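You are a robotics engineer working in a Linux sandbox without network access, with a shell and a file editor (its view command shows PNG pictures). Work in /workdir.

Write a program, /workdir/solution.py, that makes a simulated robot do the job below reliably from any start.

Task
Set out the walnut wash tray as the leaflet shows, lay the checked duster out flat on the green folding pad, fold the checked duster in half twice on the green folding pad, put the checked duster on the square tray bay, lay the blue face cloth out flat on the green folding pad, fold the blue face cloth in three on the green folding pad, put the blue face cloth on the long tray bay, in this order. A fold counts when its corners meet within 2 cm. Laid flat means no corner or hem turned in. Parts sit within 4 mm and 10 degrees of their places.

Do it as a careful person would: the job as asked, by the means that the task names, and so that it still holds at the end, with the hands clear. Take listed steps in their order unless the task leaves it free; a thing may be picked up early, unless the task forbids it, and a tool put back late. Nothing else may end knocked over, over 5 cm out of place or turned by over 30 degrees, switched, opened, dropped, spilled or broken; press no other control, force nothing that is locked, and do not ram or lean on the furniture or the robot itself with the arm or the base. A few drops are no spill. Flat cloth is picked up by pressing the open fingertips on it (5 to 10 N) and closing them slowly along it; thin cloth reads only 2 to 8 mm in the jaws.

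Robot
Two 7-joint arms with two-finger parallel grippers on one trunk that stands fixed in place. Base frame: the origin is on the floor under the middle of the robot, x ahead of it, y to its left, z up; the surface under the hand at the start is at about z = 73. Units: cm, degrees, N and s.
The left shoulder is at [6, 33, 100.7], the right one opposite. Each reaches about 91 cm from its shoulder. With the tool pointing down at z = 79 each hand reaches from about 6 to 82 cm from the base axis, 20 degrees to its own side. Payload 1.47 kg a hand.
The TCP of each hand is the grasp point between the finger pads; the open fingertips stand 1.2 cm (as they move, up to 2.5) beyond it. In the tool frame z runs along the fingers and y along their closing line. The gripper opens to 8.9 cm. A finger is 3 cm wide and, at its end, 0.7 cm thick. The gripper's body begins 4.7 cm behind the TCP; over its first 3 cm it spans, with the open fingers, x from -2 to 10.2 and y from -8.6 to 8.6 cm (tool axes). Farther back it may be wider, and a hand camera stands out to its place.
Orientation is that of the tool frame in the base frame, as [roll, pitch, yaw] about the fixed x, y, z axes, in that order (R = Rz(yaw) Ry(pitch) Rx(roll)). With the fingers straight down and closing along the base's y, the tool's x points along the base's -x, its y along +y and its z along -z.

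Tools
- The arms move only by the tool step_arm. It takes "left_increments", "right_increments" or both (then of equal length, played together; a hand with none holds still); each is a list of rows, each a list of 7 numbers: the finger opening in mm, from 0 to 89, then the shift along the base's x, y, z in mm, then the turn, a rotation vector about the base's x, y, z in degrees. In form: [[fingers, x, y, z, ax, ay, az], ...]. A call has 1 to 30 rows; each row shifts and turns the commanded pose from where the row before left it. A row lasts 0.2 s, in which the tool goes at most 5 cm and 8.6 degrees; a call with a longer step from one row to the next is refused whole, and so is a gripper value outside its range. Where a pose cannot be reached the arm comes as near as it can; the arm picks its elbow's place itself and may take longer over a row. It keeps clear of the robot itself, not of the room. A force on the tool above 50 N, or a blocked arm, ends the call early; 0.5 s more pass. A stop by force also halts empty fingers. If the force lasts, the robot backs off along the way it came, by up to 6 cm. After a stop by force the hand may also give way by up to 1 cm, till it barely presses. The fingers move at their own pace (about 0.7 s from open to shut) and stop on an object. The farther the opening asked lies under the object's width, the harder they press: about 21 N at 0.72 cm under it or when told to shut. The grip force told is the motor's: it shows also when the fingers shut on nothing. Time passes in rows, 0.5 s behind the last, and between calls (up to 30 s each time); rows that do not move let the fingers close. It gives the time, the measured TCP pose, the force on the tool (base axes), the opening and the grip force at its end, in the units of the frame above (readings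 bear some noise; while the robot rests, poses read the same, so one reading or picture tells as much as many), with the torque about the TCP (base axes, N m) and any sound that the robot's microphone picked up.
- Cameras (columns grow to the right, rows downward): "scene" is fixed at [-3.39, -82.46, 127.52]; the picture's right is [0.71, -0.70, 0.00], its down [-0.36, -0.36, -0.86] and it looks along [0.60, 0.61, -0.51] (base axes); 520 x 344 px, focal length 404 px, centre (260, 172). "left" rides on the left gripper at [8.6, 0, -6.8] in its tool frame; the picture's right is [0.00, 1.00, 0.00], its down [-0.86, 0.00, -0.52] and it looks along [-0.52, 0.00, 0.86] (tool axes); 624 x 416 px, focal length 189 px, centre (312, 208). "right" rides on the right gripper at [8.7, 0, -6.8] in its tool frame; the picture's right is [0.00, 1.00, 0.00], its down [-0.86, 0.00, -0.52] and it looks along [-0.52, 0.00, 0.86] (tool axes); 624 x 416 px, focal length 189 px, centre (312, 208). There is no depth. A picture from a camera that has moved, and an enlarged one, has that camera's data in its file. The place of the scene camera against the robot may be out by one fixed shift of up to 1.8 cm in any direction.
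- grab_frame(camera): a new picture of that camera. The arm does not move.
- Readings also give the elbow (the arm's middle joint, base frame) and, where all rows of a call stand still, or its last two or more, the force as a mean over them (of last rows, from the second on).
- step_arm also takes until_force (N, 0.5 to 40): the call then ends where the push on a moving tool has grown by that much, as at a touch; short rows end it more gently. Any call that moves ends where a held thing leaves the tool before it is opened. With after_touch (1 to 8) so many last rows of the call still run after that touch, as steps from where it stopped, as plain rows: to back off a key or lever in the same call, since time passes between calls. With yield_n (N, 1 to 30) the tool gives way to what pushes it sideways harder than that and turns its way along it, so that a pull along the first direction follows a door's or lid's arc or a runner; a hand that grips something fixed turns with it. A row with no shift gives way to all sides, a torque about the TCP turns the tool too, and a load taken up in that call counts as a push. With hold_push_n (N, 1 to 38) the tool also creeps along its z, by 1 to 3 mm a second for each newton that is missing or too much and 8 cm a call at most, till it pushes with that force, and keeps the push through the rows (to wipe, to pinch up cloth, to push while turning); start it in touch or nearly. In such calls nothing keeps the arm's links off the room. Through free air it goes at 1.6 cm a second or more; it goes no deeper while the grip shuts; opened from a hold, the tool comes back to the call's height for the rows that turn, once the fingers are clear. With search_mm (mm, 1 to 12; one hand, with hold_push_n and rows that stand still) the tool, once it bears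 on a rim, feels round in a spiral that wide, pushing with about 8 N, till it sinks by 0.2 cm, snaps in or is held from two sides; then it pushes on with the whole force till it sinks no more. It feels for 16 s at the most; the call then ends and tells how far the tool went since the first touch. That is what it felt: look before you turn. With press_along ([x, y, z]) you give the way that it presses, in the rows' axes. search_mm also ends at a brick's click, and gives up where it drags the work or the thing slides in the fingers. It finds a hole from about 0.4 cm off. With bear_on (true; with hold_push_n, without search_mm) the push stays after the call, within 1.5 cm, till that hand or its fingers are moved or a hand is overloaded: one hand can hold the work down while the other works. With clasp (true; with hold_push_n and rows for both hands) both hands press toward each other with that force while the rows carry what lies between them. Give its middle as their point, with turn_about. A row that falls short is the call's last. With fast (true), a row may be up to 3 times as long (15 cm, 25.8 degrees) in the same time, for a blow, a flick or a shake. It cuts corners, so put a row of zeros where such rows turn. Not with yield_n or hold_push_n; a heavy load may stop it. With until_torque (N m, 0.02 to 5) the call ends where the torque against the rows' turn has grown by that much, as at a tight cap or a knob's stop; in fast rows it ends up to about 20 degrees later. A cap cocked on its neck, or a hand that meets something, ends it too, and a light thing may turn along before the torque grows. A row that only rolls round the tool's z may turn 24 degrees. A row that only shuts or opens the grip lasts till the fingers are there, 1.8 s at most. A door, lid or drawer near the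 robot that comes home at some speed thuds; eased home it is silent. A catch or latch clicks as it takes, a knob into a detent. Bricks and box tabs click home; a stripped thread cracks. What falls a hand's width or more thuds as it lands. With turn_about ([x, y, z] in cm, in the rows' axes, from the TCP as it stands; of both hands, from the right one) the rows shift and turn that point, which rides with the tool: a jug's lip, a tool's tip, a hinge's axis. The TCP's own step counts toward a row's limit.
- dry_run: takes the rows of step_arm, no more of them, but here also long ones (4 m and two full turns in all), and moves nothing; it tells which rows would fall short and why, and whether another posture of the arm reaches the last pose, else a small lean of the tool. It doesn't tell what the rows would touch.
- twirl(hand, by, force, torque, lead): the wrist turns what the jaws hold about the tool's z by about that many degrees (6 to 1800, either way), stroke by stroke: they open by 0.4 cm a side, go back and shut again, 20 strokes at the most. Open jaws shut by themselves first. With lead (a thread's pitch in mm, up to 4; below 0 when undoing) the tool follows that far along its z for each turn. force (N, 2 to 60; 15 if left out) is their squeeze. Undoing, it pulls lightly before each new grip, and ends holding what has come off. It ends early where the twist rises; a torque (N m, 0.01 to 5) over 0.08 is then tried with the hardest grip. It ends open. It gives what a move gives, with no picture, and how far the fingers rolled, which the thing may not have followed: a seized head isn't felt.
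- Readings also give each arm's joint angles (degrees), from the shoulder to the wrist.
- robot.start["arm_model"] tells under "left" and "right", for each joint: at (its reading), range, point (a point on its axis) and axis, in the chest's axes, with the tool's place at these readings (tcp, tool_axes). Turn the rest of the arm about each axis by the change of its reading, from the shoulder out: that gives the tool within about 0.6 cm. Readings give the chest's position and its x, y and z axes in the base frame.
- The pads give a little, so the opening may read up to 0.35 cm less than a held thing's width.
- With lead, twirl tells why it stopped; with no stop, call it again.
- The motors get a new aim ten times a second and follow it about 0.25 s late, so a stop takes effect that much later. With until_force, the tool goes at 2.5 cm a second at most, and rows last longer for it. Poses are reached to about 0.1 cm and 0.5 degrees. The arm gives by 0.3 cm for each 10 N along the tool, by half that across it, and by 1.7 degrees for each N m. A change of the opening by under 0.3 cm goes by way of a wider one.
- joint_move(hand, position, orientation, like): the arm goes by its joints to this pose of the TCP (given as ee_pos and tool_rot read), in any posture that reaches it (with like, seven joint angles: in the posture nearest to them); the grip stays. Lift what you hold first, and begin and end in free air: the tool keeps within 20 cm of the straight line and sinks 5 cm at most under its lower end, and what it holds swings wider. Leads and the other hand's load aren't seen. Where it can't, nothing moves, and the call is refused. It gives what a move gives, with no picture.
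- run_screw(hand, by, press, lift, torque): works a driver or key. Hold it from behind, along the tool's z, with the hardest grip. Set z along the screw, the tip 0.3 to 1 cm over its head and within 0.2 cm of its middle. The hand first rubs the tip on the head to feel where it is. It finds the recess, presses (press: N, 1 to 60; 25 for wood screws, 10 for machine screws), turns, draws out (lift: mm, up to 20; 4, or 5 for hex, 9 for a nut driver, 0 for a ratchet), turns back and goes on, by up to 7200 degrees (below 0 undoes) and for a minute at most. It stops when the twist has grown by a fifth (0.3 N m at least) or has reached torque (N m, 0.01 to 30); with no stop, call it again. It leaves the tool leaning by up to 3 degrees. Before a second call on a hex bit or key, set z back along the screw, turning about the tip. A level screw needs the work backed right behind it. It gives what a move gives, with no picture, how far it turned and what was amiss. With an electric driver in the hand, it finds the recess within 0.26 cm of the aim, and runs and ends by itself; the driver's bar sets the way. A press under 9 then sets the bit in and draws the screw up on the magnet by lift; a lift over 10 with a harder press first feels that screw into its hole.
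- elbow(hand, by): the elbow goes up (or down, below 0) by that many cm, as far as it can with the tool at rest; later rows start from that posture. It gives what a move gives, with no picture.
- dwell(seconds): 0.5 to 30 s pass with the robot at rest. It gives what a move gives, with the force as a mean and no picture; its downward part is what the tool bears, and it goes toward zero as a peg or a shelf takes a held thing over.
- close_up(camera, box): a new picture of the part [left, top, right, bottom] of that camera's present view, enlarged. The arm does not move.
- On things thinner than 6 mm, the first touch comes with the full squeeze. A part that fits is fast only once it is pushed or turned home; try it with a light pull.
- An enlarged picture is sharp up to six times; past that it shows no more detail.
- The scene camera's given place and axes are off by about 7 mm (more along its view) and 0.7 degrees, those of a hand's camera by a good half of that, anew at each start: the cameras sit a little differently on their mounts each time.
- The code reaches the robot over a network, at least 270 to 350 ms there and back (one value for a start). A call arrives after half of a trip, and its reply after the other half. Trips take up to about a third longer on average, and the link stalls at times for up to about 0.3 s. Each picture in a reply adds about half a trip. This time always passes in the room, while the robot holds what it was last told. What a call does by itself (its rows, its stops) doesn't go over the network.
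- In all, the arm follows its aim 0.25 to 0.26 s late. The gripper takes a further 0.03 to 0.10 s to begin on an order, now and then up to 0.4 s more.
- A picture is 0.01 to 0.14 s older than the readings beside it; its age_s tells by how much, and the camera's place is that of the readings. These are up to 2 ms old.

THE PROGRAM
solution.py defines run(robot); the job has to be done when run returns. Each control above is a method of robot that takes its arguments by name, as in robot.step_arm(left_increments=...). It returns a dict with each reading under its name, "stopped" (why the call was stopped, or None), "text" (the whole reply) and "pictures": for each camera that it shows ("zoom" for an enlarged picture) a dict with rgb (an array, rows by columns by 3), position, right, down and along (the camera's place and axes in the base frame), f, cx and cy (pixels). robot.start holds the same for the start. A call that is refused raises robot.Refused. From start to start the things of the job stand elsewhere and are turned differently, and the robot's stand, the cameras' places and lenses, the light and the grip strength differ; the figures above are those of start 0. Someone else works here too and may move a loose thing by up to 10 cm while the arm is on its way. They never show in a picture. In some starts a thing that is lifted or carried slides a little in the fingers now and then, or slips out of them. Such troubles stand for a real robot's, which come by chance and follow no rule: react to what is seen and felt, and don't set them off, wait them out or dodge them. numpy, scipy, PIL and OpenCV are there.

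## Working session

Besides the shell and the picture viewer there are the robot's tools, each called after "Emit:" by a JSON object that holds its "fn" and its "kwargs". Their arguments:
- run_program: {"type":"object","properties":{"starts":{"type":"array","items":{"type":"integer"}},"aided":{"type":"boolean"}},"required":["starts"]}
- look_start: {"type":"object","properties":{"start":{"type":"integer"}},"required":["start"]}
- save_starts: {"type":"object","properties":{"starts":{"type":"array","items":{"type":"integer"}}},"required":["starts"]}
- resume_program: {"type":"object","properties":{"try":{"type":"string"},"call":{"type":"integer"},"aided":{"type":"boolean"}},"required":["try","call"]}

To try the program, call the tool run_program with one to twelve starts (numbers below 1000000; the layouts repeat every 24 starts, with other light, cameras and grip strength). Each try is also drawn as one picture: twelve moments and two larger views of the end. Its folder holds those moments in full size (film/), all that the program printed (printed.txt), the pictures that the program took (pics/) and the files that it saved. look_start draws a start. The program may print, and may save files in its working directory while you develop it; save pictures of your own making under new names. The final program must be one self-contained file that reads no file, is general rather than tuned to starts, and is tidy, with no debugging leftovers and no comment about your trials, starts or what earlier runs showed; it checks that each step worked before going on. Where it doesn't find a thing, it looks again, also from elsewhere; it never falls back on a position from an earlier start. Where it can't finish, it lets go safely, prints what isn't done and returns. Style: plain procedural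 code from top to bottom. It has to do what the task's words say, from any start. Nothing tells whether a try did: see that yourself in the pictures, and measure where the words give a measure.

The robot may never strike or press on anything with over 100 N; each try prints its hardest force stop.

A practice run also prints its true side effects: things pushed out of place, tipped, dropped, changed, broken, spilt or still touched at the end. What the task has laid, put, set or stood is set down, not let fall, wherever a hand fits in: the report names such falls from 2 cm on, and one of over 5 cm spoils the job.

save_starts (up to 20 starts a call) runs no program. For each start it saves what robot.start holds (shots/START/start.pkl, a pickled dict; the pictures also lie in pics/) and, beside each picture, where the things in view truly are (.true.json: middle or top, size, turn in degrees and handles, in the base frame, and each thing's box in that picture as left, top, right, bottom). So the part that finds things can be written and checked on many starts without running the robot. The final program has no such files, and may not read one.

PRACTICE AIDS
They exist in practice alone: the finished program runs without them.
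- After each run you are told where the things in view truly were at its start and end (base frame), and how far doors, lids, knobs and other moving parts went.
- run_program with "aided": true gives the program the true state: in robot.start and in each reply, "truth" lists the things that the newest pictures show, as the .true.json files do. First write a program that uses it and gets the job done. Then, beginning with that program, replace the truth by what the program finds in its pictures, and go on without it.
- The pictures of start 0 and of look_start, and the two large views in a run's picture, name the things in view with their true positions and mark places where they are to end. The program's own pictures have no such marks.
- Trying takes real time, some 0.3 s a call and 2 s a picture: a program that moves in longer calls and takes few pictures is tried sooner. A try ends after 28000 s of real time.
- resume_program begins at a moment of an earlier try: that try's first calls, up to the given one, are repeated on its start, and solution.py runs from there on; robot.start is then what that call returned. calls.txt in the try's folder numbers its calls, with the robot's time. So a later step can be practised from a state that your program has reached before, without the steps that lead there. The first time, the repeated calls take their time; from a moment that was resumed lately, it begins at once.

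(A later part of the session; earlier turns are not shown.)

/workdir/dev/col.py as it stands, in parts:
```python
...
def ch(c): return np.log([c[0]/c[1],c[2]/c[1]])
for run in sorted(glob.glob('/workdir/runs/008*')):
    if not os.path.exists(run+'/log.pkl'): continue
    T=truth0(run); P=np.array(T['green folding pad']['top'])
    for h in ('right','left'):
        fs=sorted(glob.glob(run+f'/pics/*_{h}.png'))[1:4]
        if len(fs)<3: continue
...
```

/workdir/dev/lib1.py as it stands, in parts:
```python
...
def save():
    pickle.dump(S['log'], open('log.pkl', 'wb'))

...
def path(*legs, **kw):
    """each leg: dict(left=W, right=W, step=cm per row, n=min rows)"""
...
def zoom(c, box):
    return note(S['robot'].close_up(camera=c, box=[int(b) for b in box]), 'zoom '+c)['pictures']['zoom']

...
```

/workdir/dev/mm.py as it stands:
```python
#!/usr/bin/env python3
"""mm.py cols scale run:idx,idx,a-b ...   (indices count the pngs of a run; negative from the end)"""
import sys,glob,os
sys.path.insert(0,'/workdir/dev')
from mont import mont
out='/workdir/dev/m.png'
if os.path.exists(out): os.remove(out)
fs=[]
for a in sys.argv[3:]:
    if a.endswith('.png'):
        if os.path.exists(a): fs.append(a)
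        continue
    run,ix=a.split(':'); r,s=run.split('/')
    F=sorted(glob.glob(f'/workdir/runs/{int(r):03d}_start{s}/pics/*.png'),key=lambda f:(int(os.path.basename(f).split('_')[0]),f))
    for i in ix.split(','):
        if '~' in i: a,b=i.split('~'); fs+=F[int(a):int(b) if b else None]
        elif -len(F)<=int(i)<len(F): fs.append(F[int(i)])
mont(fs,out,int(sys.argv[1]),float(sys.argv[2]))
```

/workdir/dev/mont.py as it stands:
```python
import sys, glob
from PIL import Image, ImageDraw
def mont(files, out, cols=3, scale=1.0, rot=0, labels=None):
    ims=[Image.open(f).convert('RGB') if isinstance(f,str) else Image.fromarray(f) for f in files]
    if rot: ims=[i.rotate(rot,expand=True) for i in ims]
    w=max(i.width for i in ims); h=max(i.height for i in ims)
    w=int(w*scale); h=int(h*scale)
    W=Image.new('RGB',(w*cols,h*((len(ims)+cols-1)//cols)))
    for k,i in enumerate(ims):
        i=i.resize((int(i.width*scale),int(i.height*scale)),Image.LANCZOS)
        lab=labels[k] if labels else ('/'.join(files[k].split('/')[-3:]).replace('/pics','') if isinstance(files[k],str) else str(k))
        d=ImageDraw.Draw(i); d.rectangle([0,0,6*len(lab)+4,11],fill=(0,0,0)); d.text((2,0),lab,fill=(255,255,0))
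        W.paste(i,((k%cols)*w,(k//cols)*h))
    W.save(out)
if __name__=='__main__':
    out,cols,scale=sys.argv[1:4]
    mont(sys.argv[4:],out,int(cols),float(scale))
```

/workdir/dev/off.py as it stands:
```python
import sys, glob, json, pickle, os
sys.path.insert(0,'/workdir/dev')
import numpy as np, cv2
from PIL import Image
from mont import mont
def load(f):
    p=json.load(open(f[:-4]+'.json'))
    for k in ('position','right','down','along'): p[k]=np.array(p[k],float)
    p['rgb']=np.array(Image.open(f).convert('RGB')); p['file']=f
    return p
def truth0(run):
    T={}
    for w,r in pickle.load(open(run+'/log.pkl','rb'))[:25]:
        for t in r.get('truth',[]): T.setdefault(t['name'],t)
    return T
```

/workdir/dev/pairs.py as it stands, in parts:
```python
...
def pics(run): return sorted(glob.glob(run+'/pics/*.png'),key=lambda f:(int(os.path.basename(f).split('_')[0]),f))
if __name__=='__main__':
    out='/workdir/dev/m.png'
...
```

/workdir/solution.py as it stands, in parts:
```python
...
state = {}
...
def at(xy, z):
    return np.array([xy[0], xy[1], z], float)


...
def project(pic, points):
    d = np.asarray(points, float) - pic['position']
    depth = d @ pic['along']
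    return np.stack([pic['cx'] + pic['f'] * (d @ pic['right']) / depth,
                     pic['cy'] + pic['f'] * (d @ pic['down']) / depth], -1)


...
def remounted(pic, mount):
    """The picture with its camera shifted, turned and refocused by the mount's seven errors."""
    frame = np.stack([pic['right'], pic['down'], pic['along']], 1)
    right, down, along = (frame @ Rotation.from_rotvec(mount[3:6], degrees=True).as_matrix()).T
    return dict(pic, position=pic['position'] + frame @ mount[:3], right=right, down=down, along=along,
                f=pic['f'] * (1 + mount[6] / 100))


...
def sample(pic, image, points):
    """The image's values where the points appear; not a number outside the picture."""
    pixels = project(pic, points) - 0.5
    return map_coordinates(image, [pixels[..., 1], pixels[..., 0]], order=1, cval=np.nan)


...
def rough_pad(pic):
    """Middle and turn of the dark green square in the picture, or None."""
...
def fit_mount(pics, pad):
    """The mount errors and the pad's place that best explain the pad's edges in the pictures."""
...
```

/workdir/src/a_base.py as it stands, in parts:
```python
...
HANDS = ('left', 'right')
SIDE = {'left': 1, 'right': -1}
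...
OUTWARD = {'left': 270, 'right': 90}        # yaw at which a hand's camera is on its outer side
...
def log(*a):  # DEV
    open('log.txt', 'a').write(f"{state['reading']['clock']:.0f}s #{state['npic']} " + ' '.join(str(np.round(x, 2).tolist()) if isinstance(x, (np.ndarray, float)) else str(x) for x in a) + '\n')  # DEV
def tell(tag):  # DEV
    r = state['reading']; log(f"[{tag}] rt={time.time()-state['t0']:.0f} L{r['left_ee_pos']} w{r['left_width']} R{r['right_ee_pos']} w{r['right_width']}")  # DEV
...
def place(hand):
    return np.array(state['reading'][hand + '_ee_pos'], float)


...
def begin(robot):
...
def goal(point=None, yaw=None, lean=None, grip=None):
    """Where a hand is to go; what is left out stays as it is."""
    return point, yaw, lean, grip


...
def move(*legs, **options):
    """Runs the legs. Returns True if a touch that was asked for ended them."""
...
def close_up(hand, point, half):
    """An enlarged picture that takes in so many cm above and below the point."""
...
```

View /workdir/dev/m.png

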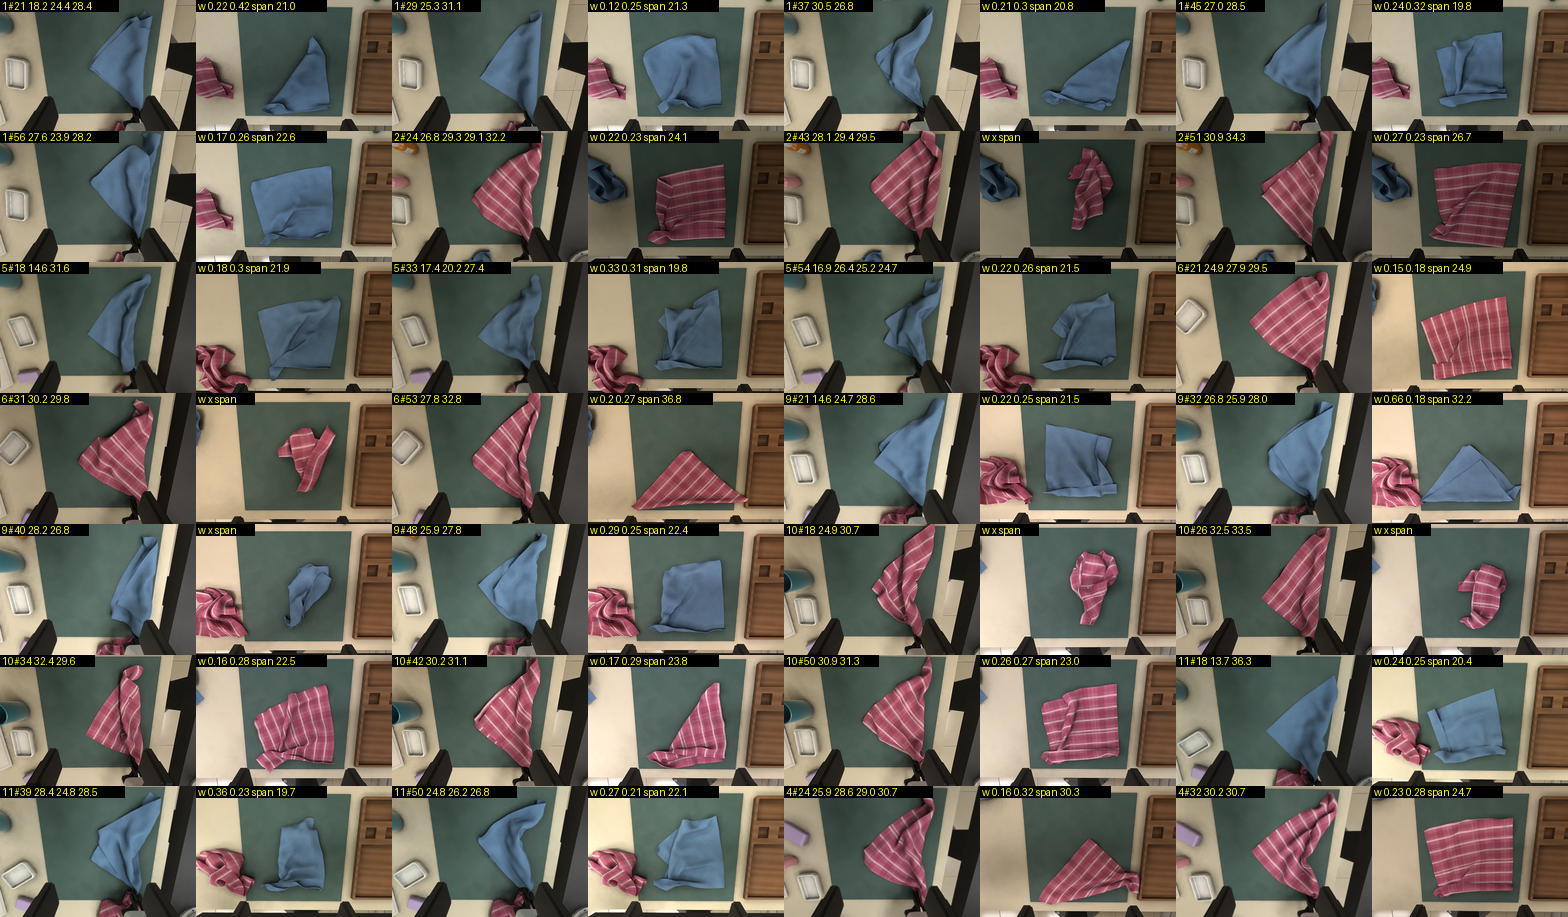

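```bash
cd /workdir; grep -h -B3 -E "corner slipped" runs/010_start{2,6,9,10}/log.txt | grep -E "pinched|early" | cut -c1-140; echo; grep -h -B2 -A0 -E "short|met some|not clear" runs/010_start{4,5,6}/log.txt | cut -c1-260; echo; grep -h -E "took" runs/010_start*/log.txt | grep -E "w-?0\.0[0-6]? " | wc -l; grep -h -E "took" runs/010_start*/log.txt | wc -l;  grep -h -E "early" runs/010_start*/log.txt | sed -E 's/[-0-9.]+/#/g' | sort | uniq -c; grep -A22 "214s #29 HEAP" runs/010_start3/log.txt | cut -c1-120
```

```text
315s #43 [pinched] rt=1159 L[28.53, 22.91, 76.31] w0.16 R[28.15, -6.61, 76.1] w0.1
317s #43 early stopped in row 9 (right hand): the held thing left the tool; the commanded pose is now the measured one
252s #31 [pinched] rt=907 L[28.08, 8.25, 76.51] w0.25 R[43.72, -6.2, 75.95] w0.08
255s #31 early stopped in row 9 (right hand): the held thing left the tool; the commanded pose is now the measured one
312s #40 [pinched] rt=1231 L[28.32, 6.75, 76.64] w0.29 R[26.36, -17.95, 76.0] w0.0
313s #40 early stopped in row 3 (right hand): the held thing left the tool; the commanded pose is now the measured one
114s #18 [pinched] rt=347 L[33.49, 23.55, 76.27] w0.21 R[45.99, 8.36, 76.04] w0.0
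115s #18 early stopped in row 3 (right hand): the held thing left the tool; the commanded pose is now the measured one
199s #26 [pinched] rt=701 L[33.5, 25.03, 76.17] w0.29 R[46.83, 11.08, 75.94] w0.07
200s #26 early stopped in row 3 (right hand): the held thing left the tool; the commanded pose is now the measured one

386s #48 early chest axes: [[1.0, 0.0, 0.0], [0.0, 1.0, 0.0], [0.0, 0.0, 1.0]]
387s #48 early chest axes: [[1.0, 0.0, 0.0], [0.0, 1.0, 0.0], [0.0, 0.0, 1.0]]
387s #48 short left [31.84, 11.45, 75.85, 268.2, 54.97, -1.73, 0.0] [36.17, 11.42, 83.07] [267.74, 34.08, -1.13] [-21.2, -27.4, 68.3, 168.6, -15.3, -2.1, 153.4]
--
315s #37 [took] rt=1217 L[37.59, -1.19, 121.66] w0.36 R[39.33, -5.5, 100.24] w0.33
325s #40 tip [-45.44, -48.24, 68.65] len 109.32
325s #40 TROUBLE the lowest point of the cloth is not clear
--
322s #38 early chest axes: [[1.0, 0.0, 0.0], [0.0, 1.0, 0.0], [0.0, 0.0, 1.0]]
324s #38 early chest axes: [[1.0, 0.0, -0.0001], [0.0, 1.0, 0.0], [0.0001, 0.0, 1.0]]
324s #38 short right [28.39, -22.05, 76.3, 90.0, 0.0, 20.0, 0.0] [30.08, -21.86, 77.62] [90.05, -0.31, 20.0] [-104.4, 59.9, 87.9, 168.2, -71.5, 43.4, 143.3]
--
379s #45 [took] rt=1419 L[37.36, 0.29, 94.32] w0.24 R[37.29, -6.55, 122.13] w0.18
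385s #45 early stopped in row 22 (left hand): the force on the tool passed its limit at 50 N (the readings are from after the
385s #45 TROUBLE a hand met something

0
97
     13 #s ## early chest axes: [[#, #, #], [#, #, #], [#, #, #]]
      3 #s ## early stopped in row # (left hand): the force on the tool changed by as much as was asked; the commanded pose now l
     19 #s ## early stopped in row # (left hand): the force on the tool changed by as much as was asked; the commanded pose now li
      1 #s ## early stopped in row # (left hand): the force on the tool passed its limit at # N (the readings are from after the
      9 #s ## early stopped in row # (left hand): the held thing left the tool; the commanded pose is now the measured one
      6 #s ## early stopped in row # (right hand): the force on the tool changed by as much as was asked; the commanded pose now l
     14 #s ## early stopped in row # (right hand): the held thing left the tool; the commanded pose is now the measured one
      1 #s ## early stops so far: #, the hardest at # N
214s #29 HEAP
226s #29 [pinched] rt=734 L[51.72, -2.99, 76.06] w0.63 R[40.02, -39.42, 104.0] w8.88
237s #32 tip [37.69, -7.68, 103.77] len 18.3
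242s #32 [took] rt=822 L[42.07, -6.18, 121.47] w0.47 R[37.73, -8.04, 105.4] w0.21
253s #35 tip [44.0, -3.39, 98.44] len 23.99
258s #35 [took] rt=890 L[44.32, -3.09, 100.16] w0.24 R[42.01, -6.38, 122.17] w0.21
269s #38 tip [41.27, -13.45, 98.13] len 24.81
273s #38 early stopped in row 7 (right hand): the held thing left the tool; the commanded pose is now the measured one
275s #38 [took] rt=962 L[41.85, -6.71, 122.01] w0.24 R[41.32, -13.79, 99.81] w0.0
282s #41 tip [41.3, -13.18, 98.08] len 24.78
287s #41 [took] rt=1003 L[41.85, -6.71, 122.01] w0.24 R[41.06, -13.42, 99.68] w0.01
295s #44 tip [41.25, -12.87, 98.02] len 24.77
300s #44 [took] rt=1053 L[41.85, -6.71, 122.01] w0.24 R[41.18, -13.24, 99.79] w0.0
307s #47 tip [41.2, -12.64, 98.05] len 24.68
311s #47 early stopped in row 6 (right hand): the held thing left the tool; the commanded pose is now the measured one
313s #47 [took] rt=1103 L[41.85, -6.71, 122.01] w0.24 R[41.15, -12.88, 99.77] w0.01
315s #47 TROUBLE no corner was caught
328s #48 LOOK area 195 sides [26.1, 8.4, 19.6, 10.9] gaps [2.4, 2.3, 0.6, 2.0] mid [0.7, -5.8] K [(13, -8, 98, 1.7), (0,
328s #48 HEAP
336s #48 [pinched] rt=1175 L[54.75, -13.94, 76.01] w0.38 R[40.18, -39.31, 104.01] w8.89
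348s #51 tip [43.85, -14.6, 103.53] len 19.89
357s #51 [took] rt=1286 L[41.74, -6.34, 121.47] w0.38 R[43.99, -15.04, 105.17] w0.19
368s #54 tip [41.84, 0.6, 95.09] len 27.87
```

```bash
cd /workdir; python3 - <<'E'
import pickle
L=pickle.load(open('runs/010_start6/log.pkl','rb'))
for i,r in enumerate(L):
    if r.get('stopped') and 'limit' in r['stopped']:
        for q in L[i-1:i+1]:
            print({k:q[k] for k in q if k.startswith(('left_','right_')) and any(t in k for t in ('ee_pos','rot','force','width','joint','elbow'))})
import glob,re,collections
c=collections.Counter()
for f in glob.glob('runs/010*/log.pkl'):
    for r in pickle.load(open(f,'rb')):
        for l in r.get('text','').split('\n'):
            if 'row' in l and 'stopped' not in l: c[l[:200]]+=1
for k in list(c)[:14]: print(k)
E
grep -h -B8 "385s #45 early" runs/010_start6/log.txt | cut -c1-100; python3 dev/mm.py 3 0.5 10/5:37~40
```

```text
{'left_ee_pos': [37.36, 0.29, 94.32], 'left_tool_rot': [-179.7, 70.0, 90.1], 'left_wrist_force': [-0.6, 0.3, 0.8], 'left_mean force': [-0.24, -0.15, 0.02], 'left_width': 0.24, 'left_grasp_force': 27.4, 'left_joint angles': [9.6, -7.1, 13.4, 149.0, 96.0, 61.8, 41.0], 'left_elbow': [7.27, 31.48, 130.41], 'right_ee_pos': [37.29, -6.55, 122.13], 'right_tool_rot': [-179.9, 34.8, -90.0], 'right_wrist_force': [-0.5, -0.2, -0.1], 'right_mean force': [-0.05, 0.18, -0.13], 'right_width': 0.18, 'right_grasp_force': 27.7, 'right_joint angles': [-79.7, 45.8, 135.7, 109.8, -12.7, 74.5, 147.5], 'right_elbow': [12.76, -50.33, 123.98]}
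{'left_ee_pos': [28.38, 8.36, 76.15], 'left_tool_rot': [179.9, 19.8, 89.9], 'left_wrist_force': [0.5, -0.2, 0.8], 'left_width': 0.24, 'left_grasp_force': 28.4, 'left_joint angles': [23.6, 0.4, 27.3, 160.2, 73.0, 12.7, 69.8], 'left_elbow': [9.52, 28.72, 130.18], 'right_ee_pos': [29.38, -21.49, 76.98], 'right_tool_rot': [179.9, 20.2, -90.1], 'right_wrist_force': [-0.9, 0.8, 0.1], 'right_width': 0.18, 'right_grasp_force': 28.1, 'right_joint angles': [-132.4, 16.5, 149.5, 174.0, 38.3, 17.8, 71.5], 'right_elbow': [5.13, -37.44, 129.95]}
left hand out of reach, approached as far as the arm can: row 1 (row 1: the arm would meet the robot's body; short by 0.0 cm and 0.0 degrees)
right hand out of reach, approached as far as the arm can: row 22 (row 22: the arm would meet the robot's body; short by 1.4 cm and 0.0 degrees)
right hand out of reach, approached as far as the arm can: row 4 (row 4: the arm would meet the robot's body; short by 4.3 cm and 0.0 degrees)
right hand out of reach, approached as far as the arm can: row 1 (row 1: the arm would meet the robot's body; short by 4.5 cm and 0.0 degrees)
right hand out of reach, approached as far as the arm can: row 21 (row 21: the arm would meet the robot's body; short by 0.7 cm and 0.0 degrees)
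right hand out of reach, approached as far as the arm can: row 1 (row 1: the arm would meet the robot's body; short by 2.1 cm and 0.0 degrees)
right hand out of reach, approached as far as the arm can: row 22 (row 22: the arm would meet the robot's body; short by 1.3 cm and 0.0 degrees)
left hand out of reach, approached as far as the arm can: row 7 (row 7: the arm would meet the robot's body; short by 1.6 cm and 3.0 degrees)
right hand out of reach, approached as far as the arm can: row 7 (row 7: the arm would meet the robot's body; short by 1.6 cm and 3.0 degrees)
left hand out of reach, approached as far as the arm can: row 1 (row 1: the arm would meet the robot's body; short by 2.9 cm and 7.0 degrees)
right hand out of reach, approached as far as the arm can: row 1 (row 1: the arm would meet the robot's body; short by 3.2 cm and 7.0 degrees)
left hand out of reach, approached as far as the arm can: row 1 (row 1: the arm would meet the robot's body; short by 2.4 cm and 6.0 degrees)
right hand out of reach, approached as far as the arm can: row 1 (row 1: the arm would meet the robot's body; short by 2.4 cm and 6.0 degrees)
left hand out of reach, approached as far as the arm can: row 1 (row 1: the arm would meet the robot's body; short by 3.3 cm and 8.0 degrees)
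324s #38 TROUBLE the right hand did not get there
334s #39 LOOK area 208 sides [21.6, 17.1, 18.1, 9.6] gaps [1.7, 5.7, 0.0, 1.1] mid [-4.0, 1.0] K [(-
334s #39 HEAP
347s #39 [pinched] rt=1275 L[33.46, 2.26, 75.93] w0.68 R[35.66, -39.28, 103.67] w8.89
358s #42 tip [34.26, -15.09, 99.06] len 24.59
362s #42 [took] rt=1351 L[36.83, -6.34, 121.86] w0.45 R[34.11, -15.61, 100.56] w0.18
374s #45 tip [37.31, -0.15, 92.54] len 30.28
379s #45 [took] rt=1419 L[37.36, 0.29, 94.32] w0.24 R[37.29, -6.55, 122.13] w0.18
385s #45 early stopped in row 22 (left hand): the force on the tool passed its limit at 50 N (the re
```

View /workdir/dev/m.png

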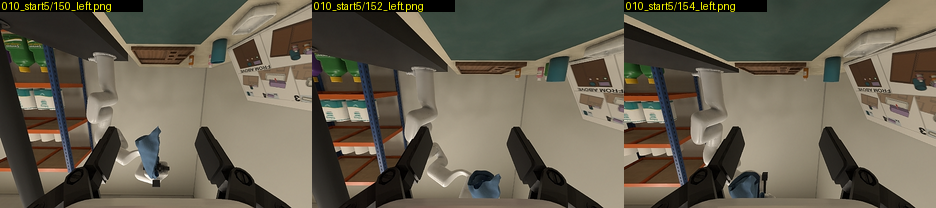

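```bash
cd /workdir; cat > dev/tray.py <<'E'
import sys; sys.path.insert(0,'/workdir/dev'); sys.path.insert(0,'/workdir')
import os; os.chdir('/tmp')
from off import *
import solution as s
s.state.update(reading={'clock':0},npic=0)
def cal(run,h):
    pics=[load(f) for f in sorted(glob.glob(run+f'/pics/*_{h}.png'))[1:4]]
    for p in pics: p['rgb']=p['rgb'].astype(np.float32)
    pad=s.rough_pad(pics[0])
    grid = np.array([s.at(pad[:2] + [x, y], 73.3) for x in range(-10, 11, 2) for y in range(-10, 11, 2)])
    gain = s.PAD_COLOUR / [np.nanmedian(s.sample(pics[0], pics[0]['rgb'][..., k], grid)) for k in range(3)]
    pics=[dict(p,rgb=(p['rgb']*gain).astype(np.float32)) for p in pics]
    m,pd=s.fit_mount(pics,pad)
    return gain,m,pd
def dev(f,gain,m):
    p=load(f); p['rgb']=(p['rgb']*gain).astype(np.float32); return s.remounted(p,m)
def ortho(p,c,hx,hy,z,res=0.05):
    X,Y=np.meshgrid(c[0]+hx-(np.arange(int(2*hx/res))+.5)*res,c[1]+hy-(np.arange(int(2*hy/res))+.5)*res,indexing='ij')
    uv=(s.project(p,np.dstack([X,Y,np.full_like(X,z)]))-0.5).astype(np.float32)
    return cv2.remap(p['rgb'],uv[...,0],uv[...,1],cv2.INTER_LINEAR)
if __name__=='__main__':
    acc=[]
    for run in sorted(glob.glob('/workdir/runs/008*')):
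        if not os.path.exists(run+'/log.pkl'): continue
        T=truth0(run); P=np.array(T['green folding pad']['top'])
        g,m,pd=cal(run,'right')
        p=dev(sorted(glob.glob(run+'/pics/*_zoom.png'))[0],g,m)
        acc.append(ortho(p,pd[:2]+[0,-36],17,17,74.8,0.04))
    A=np.mean(acc,0); im=(A*1.4).clip(0,255).astype(np.uint8)
    for k in range(-16,17,2):
        u=int((17-k)/0.04); cv2.line(im,(u,0),(u,12),(0,0,255),1); cv2.line(im,(0,u),(12,u),(0,0,255),1)
        cv2.putText(im,str(k),(u-8,24),0,0.35,(0,0,255)); cv2.putText(im,str(k),(14,u+4),0,0.35,(0,0,255))
    Image.fromarray(im).save('/workdir/dev/m.png')
    G=np.log(A[...,0]+5); t=17-(np.arange(G.shape[0])+.5)*0.04
    from scipy.signal import find_peaks
    def peaks(prof):
        d=np.gradient(s.gaussian_filter1d(prof,1.5)); k,_=find_peaks(abs(d),height=0.008); return [(round(float(t[i]),2),round(float(d[i]*100),1)) for i in k]
    def band(a,b): return (t>a)&(t<b)
    for a,b in ((11,13),(5,6.5),(-6,-4)): print('along y at x',a,b,peaks(G[band(a,b)].mean(0)))
    for a,b in ((11.5,13),(5.5,7),(-0.5,1),(-10,-8)): print('along x at y',a,b,peaks(G[:,band(a,b)].mean(1)))
E
python3 dev/tray.py
```

```text
along y at x 11 13 [(15.7, -6.3), (14.98, -18.2), (14.54, -3.2), (14.34, 10.0), (14.02, 5.4), (6.22, -1.2), (5.78, 4.2), (3.38, -15.4), (2.86, 7.2), (2.1, 1.0), (-1.06, -1.1), (-1.94, -1.8), (-2.38, 7.4), (-3.18, -16.9), (-3.58, 7.3), (-4.42, 1.1), (-13.7, -1.3), (-14.1, -1.7), (-14.42, -3.2), (-14.94, 9.6), (-15.66, -1.7), (-15.94, 2.2), (-16.7, 1.2)]
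along y at x 5 6.5 [(15.74, -5.3), (14.06, -24.7), (13.7, -3.8), (13.46, 13.8), (13.14, 5.5), (10.82, 4.0), (7.9, -20.1), (7.46, 9.1), (7.14, 6.3), (5.1, -0.9), (4.66, 6.1), (1.66, -20.0), (1.22, 8.1), (-1.02, -1.2), (-1.3, 0.9), (-1.5, 8.0), (-3.18, -15.3), (-3.62, 6.9), (-4.46, 0.9), (-13.46, -1.0), (-14.1, -1.4), (-14.42, -5.8), (-14.66, 1.7), (-14.94, 10.4), (-15.66, -2.4), (-16.06, 2.6), (-16.74, 1.0)]
along y at x -6 -4 [(16.26, -3.5), (15.7, -3.6), (14.94, -4.7), (14.26, 5.6), (14.02, 4.8), (13.38, 2.2), (12.86, 1.5), (-1.9, -1.4), (-2.14, 1.0), (-2.26, -0.9), (-2.42, 5.7), (-3.18, -13.7), (-3.62, 6.1), (-4.5, 0.9), (-12.58, -1.2), (-13.7, -2.7), (-14.46, -3.4), (-14.94, 2.2), (-15.46, 0.9), (-15.74, 2.7), (-16.06, 2.5), (-16.82, 2.0)]
along x at y 11.5 13 [(16.78, 35.9), (16.42, 25.5), (15.86, -7.2), (15.62, 4.8), (15.1, 1.2), (14.9, -11.8), (14.66, 4.8), (14.5, -2.1), (14.3, 0.9), (13.7, 1.7), (13.18, 0.9), (10.22, -1.9), (9.42, -8.6), (9.1, 17.1), (7.66, 0.8), (7.42, -8.4), (6.9, 1.2), (5.5, -1.2), (4.46, -9.4), (4.18, 17.9), (2.46, -4.9), (1.98, 1.0), (1.62, 1.0), (-11.94, 0.8), (-12.22, 0.8), (-13.02, -1.6), (-14.02, -15.3), (-14.34, 3.3), (-14.86, 16.3), (-15.38, -0.8), (-15.66, 4.4)]
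along x at y 5.5 7 [(16.7, 39.3), (16.5, 27.1), (15.86, -8.0), (15.62, 4.8), (15.14, 1.0), (14.9, -8.6), (14.66, 4.2), (14.5, -1.8), (13.06, 0.9), (9.42, -7.3), (9.14, 16.1), (7.66, 0.9), (7.42, -7.5), (6.78, 0.9), (6.18, 0.9), (5.5, -1.2), (4.62, -8.0), (4.5, -8.7), (4.22, 19.2), (2.54, -3.0), (1.14, 1.1), (-11.46, -0.9), (-13.26, -1.5), (-14.02, -13.8), (-14.3, 2.5), (-14.86, 15.8), (-15.66, 5.0)]
along x at y -0.5 1 [(16.62, 46.2), (15.9, -7.6), (15.66, 4.5), (14.94, -9.5), (14.66, 4.2), (14.5, -0.8), (14.22, 1.2), (13.66, 0.9), (13.06, 0.8), (11.46, -0.9), (9.42, -8.2), (9.14, 18.4), (7.42, -6.7), (6.1, 1.1), (5.5, -1.2), (4.62, -9.0), (4.22, 20.1), (2.5, -3.7), (2.06, 0.9), (1.1, 1.4), (-5.82, 0.9), (-10.98, 0.9), (-14.02, -14.2), (-14.3, 1.8), (-14.86, 15.4), (-15.62, 4.8)]
along x at y -10 -8 [(16.66, 50.8), (15.9, -5.7), (15.66, 4.3), (14.94, -8.6), (14.7, 3.0), (14.34, 0.8), (13.66, 0.9), (11.18, -1.0), (7.62, 1.0), (5.46, 0.9), (1.58, -0.9), (-0.46, -0.9), (-5.46, -1.0), (-6.22, 1.4), (-10.82, -0.8), (-12.5, -1.3), (-12.9, -1.4), (-13.54, -1.4), (-14.02, -13.1), (-14.3, 1.7), (-14.86, 14.3), (-15.62, 7.2)]
```

View /workdir/dev/m.png

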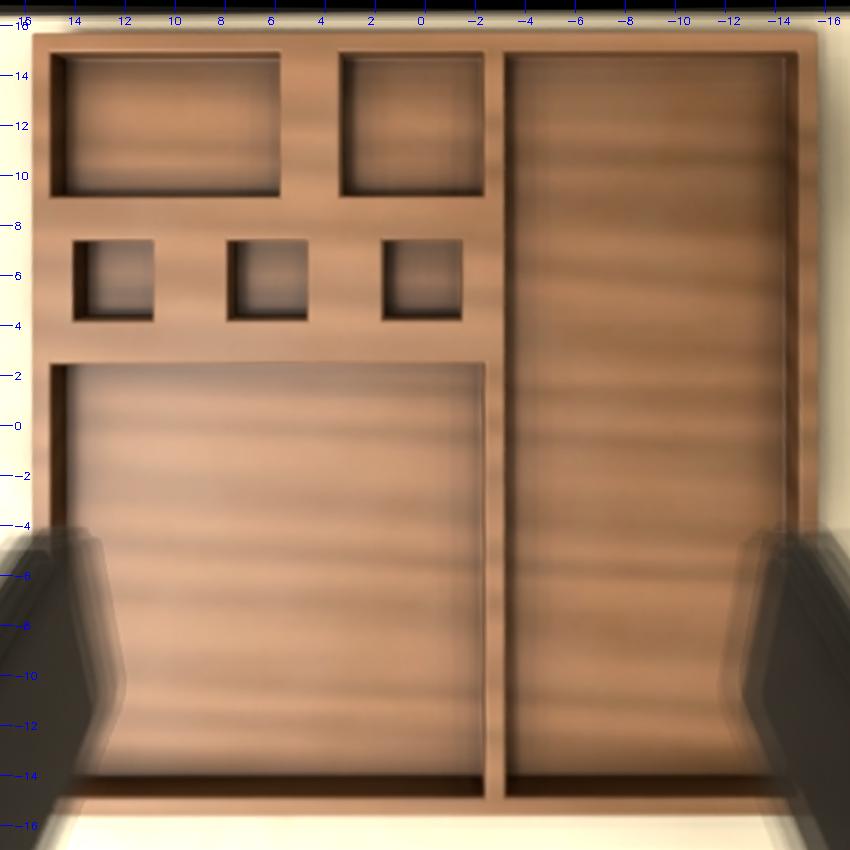

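```bash
cd /workdir; cat > src/x_grip.py <<'E'
def run(robot):
    begin(robot)
    move({h: goal([38, 38 * SIDE[h], 104], lean=(0, 0), grip=89) for h in HANDS})
    move({h: goal(yaw=OUTWARD[h]) for h in HANDS})
    move({'left':goal([45,14,99],270,(0,-59)),'right':goal([45,-16,89],90)})
    for yaw,g in ((90,89),(90,45),(90,0),(180,45)):
        move({'right':goal(yaw=yaw,grip=g),'rows':5}); close_up('left',place('right')+[0,0,9],16); tell('g')
    pickle.dump(state['replies'],open('log.pkl','wb'))
E
cat src/a_base.py src/x_grip.py > solution.py
```

```text
(no output)
```

Emit:
{"fn": "run_program", "kwargs": {"starts": [0]}}

```text
start 0: the program ran to its end; ended at 27 s after 12 calls; force stops 0; side effects: none; picture: runs/011_start0/film.png
truly, at the start (base frame, cm): white soap dish middle [74.2, -0.9, 74.2], turned -75.0 degrees; lilac guest soap middle [70.5, 12.4, 74.2], turned 88.0 degrees; teal tooth mug middle [73.8, -13.5, 77.2], turned -121.0 degrees; green shampoo bottle middle [72.5, -29.0, 76.6], turned -93.0 degrees; orange shower gel bottle middle [74.1, -38.0, 76.6], turned 12.0 degrees; pink lotion bottle middle [71.8, -22.5, 76.6], turned 65.0 degrees; checked duster middle [43.1, 19.0, 74.8]; green folding pad top [50.5, -11.5, 73.3], turned 90.0 degrees; square tray bay top [44.3, -41.2, 73.6], turned 90.0 degrees; blue face cloth middle [63.1, 24.0, 75.3]; long tray bay top [50.5, -56.6, 73.6], turned 90.0 degrees; walnut wash tray middle [50.5, -47.5, 73.9], turned -90.0 degrees
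truly, at the end (base frame, cm): white soap dish middle [74.2, -0.9, 74.2], turned -75.0 degrees; lilac guest soap middle [70.5, 12.4, 74.2], turned 88.0 degrees; teal tooth mug middle [73.8, -13.5, 77.2], turned -121.0 degrees; green shampoo bottle middle [72.5, -29.0, 76.6], turned -93.0 degrees; orange shower gel bottle middle [74.1, -38.0, 76.6], turned 12.0 degrees; pink lotion bottle middle [71.8, -22.5, 76.6], turned 65.0 degrees; checked duster middle [43.1, 19.0, 74.8]; green folding pad top [50.5, -11.5, 73.3], turned 90.0 degrees; square tray bay top [44.3, -41.2, 73.6], turned 90.0 degrees; blue face cloth middle [63.1, 24.0, 75.3]; long tray bay top [50.5, -56.6, 73.6], turned 90.0 degrees; walnut wash tray middle [50.5, -47.5, 73.9], turned -90.0 degrees
```

```bash
cd /workdir; python3 - <<'E'
import sys; sys.path.insert(0,'/workdir/dev'); sys.path.insert(0,'/workdir')
from off import *
from lib1 import project
ims=[]
for f in sorted(glob.glob('runs/011_start0/pics/*zoom.png')):
    p=load(f); res=0.07
    X,Z=np.meshgrid(45-13+(np.arange(int(26/res))+.5)*res,89+26-(np.arange(int(31/res))+.5)*res)
    uv=(project(p,np.dstack([X,np.full_like(X,-16),Z]))-0.5).astype(np.float32)
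    im=cv2.remap(p['rgb'],uv[...,0],uv[...,1],cv2.INTER_LINEAR)
    im=(255*(im/255.)**0.6).astype(np.uint8)
    for k in range(-12,13,2):
        u=int((13+k)/res); cv2.line(im,(u,0),(u,999),(0,160,255) if k else (255,0,0),1) if k%4==0 else None; cv2.putText(im,str(k),(u-6,im.shape[0]-4),0,0.33,(255,0,0))
    for k in range(-4,26,2):
        v=int((26-k)/res); cv2.line(im,(0,v),(999,v),(0,160,255) if k else (255,0,0),1) if k%4==0 else None; cv2.putText(im,str(k),(1,v+4),0,0.33,(255,0,0))
    ims.append(im)
mont(ims,'dev/m.png',4,1.0)
E
```

```text
(no output)
```

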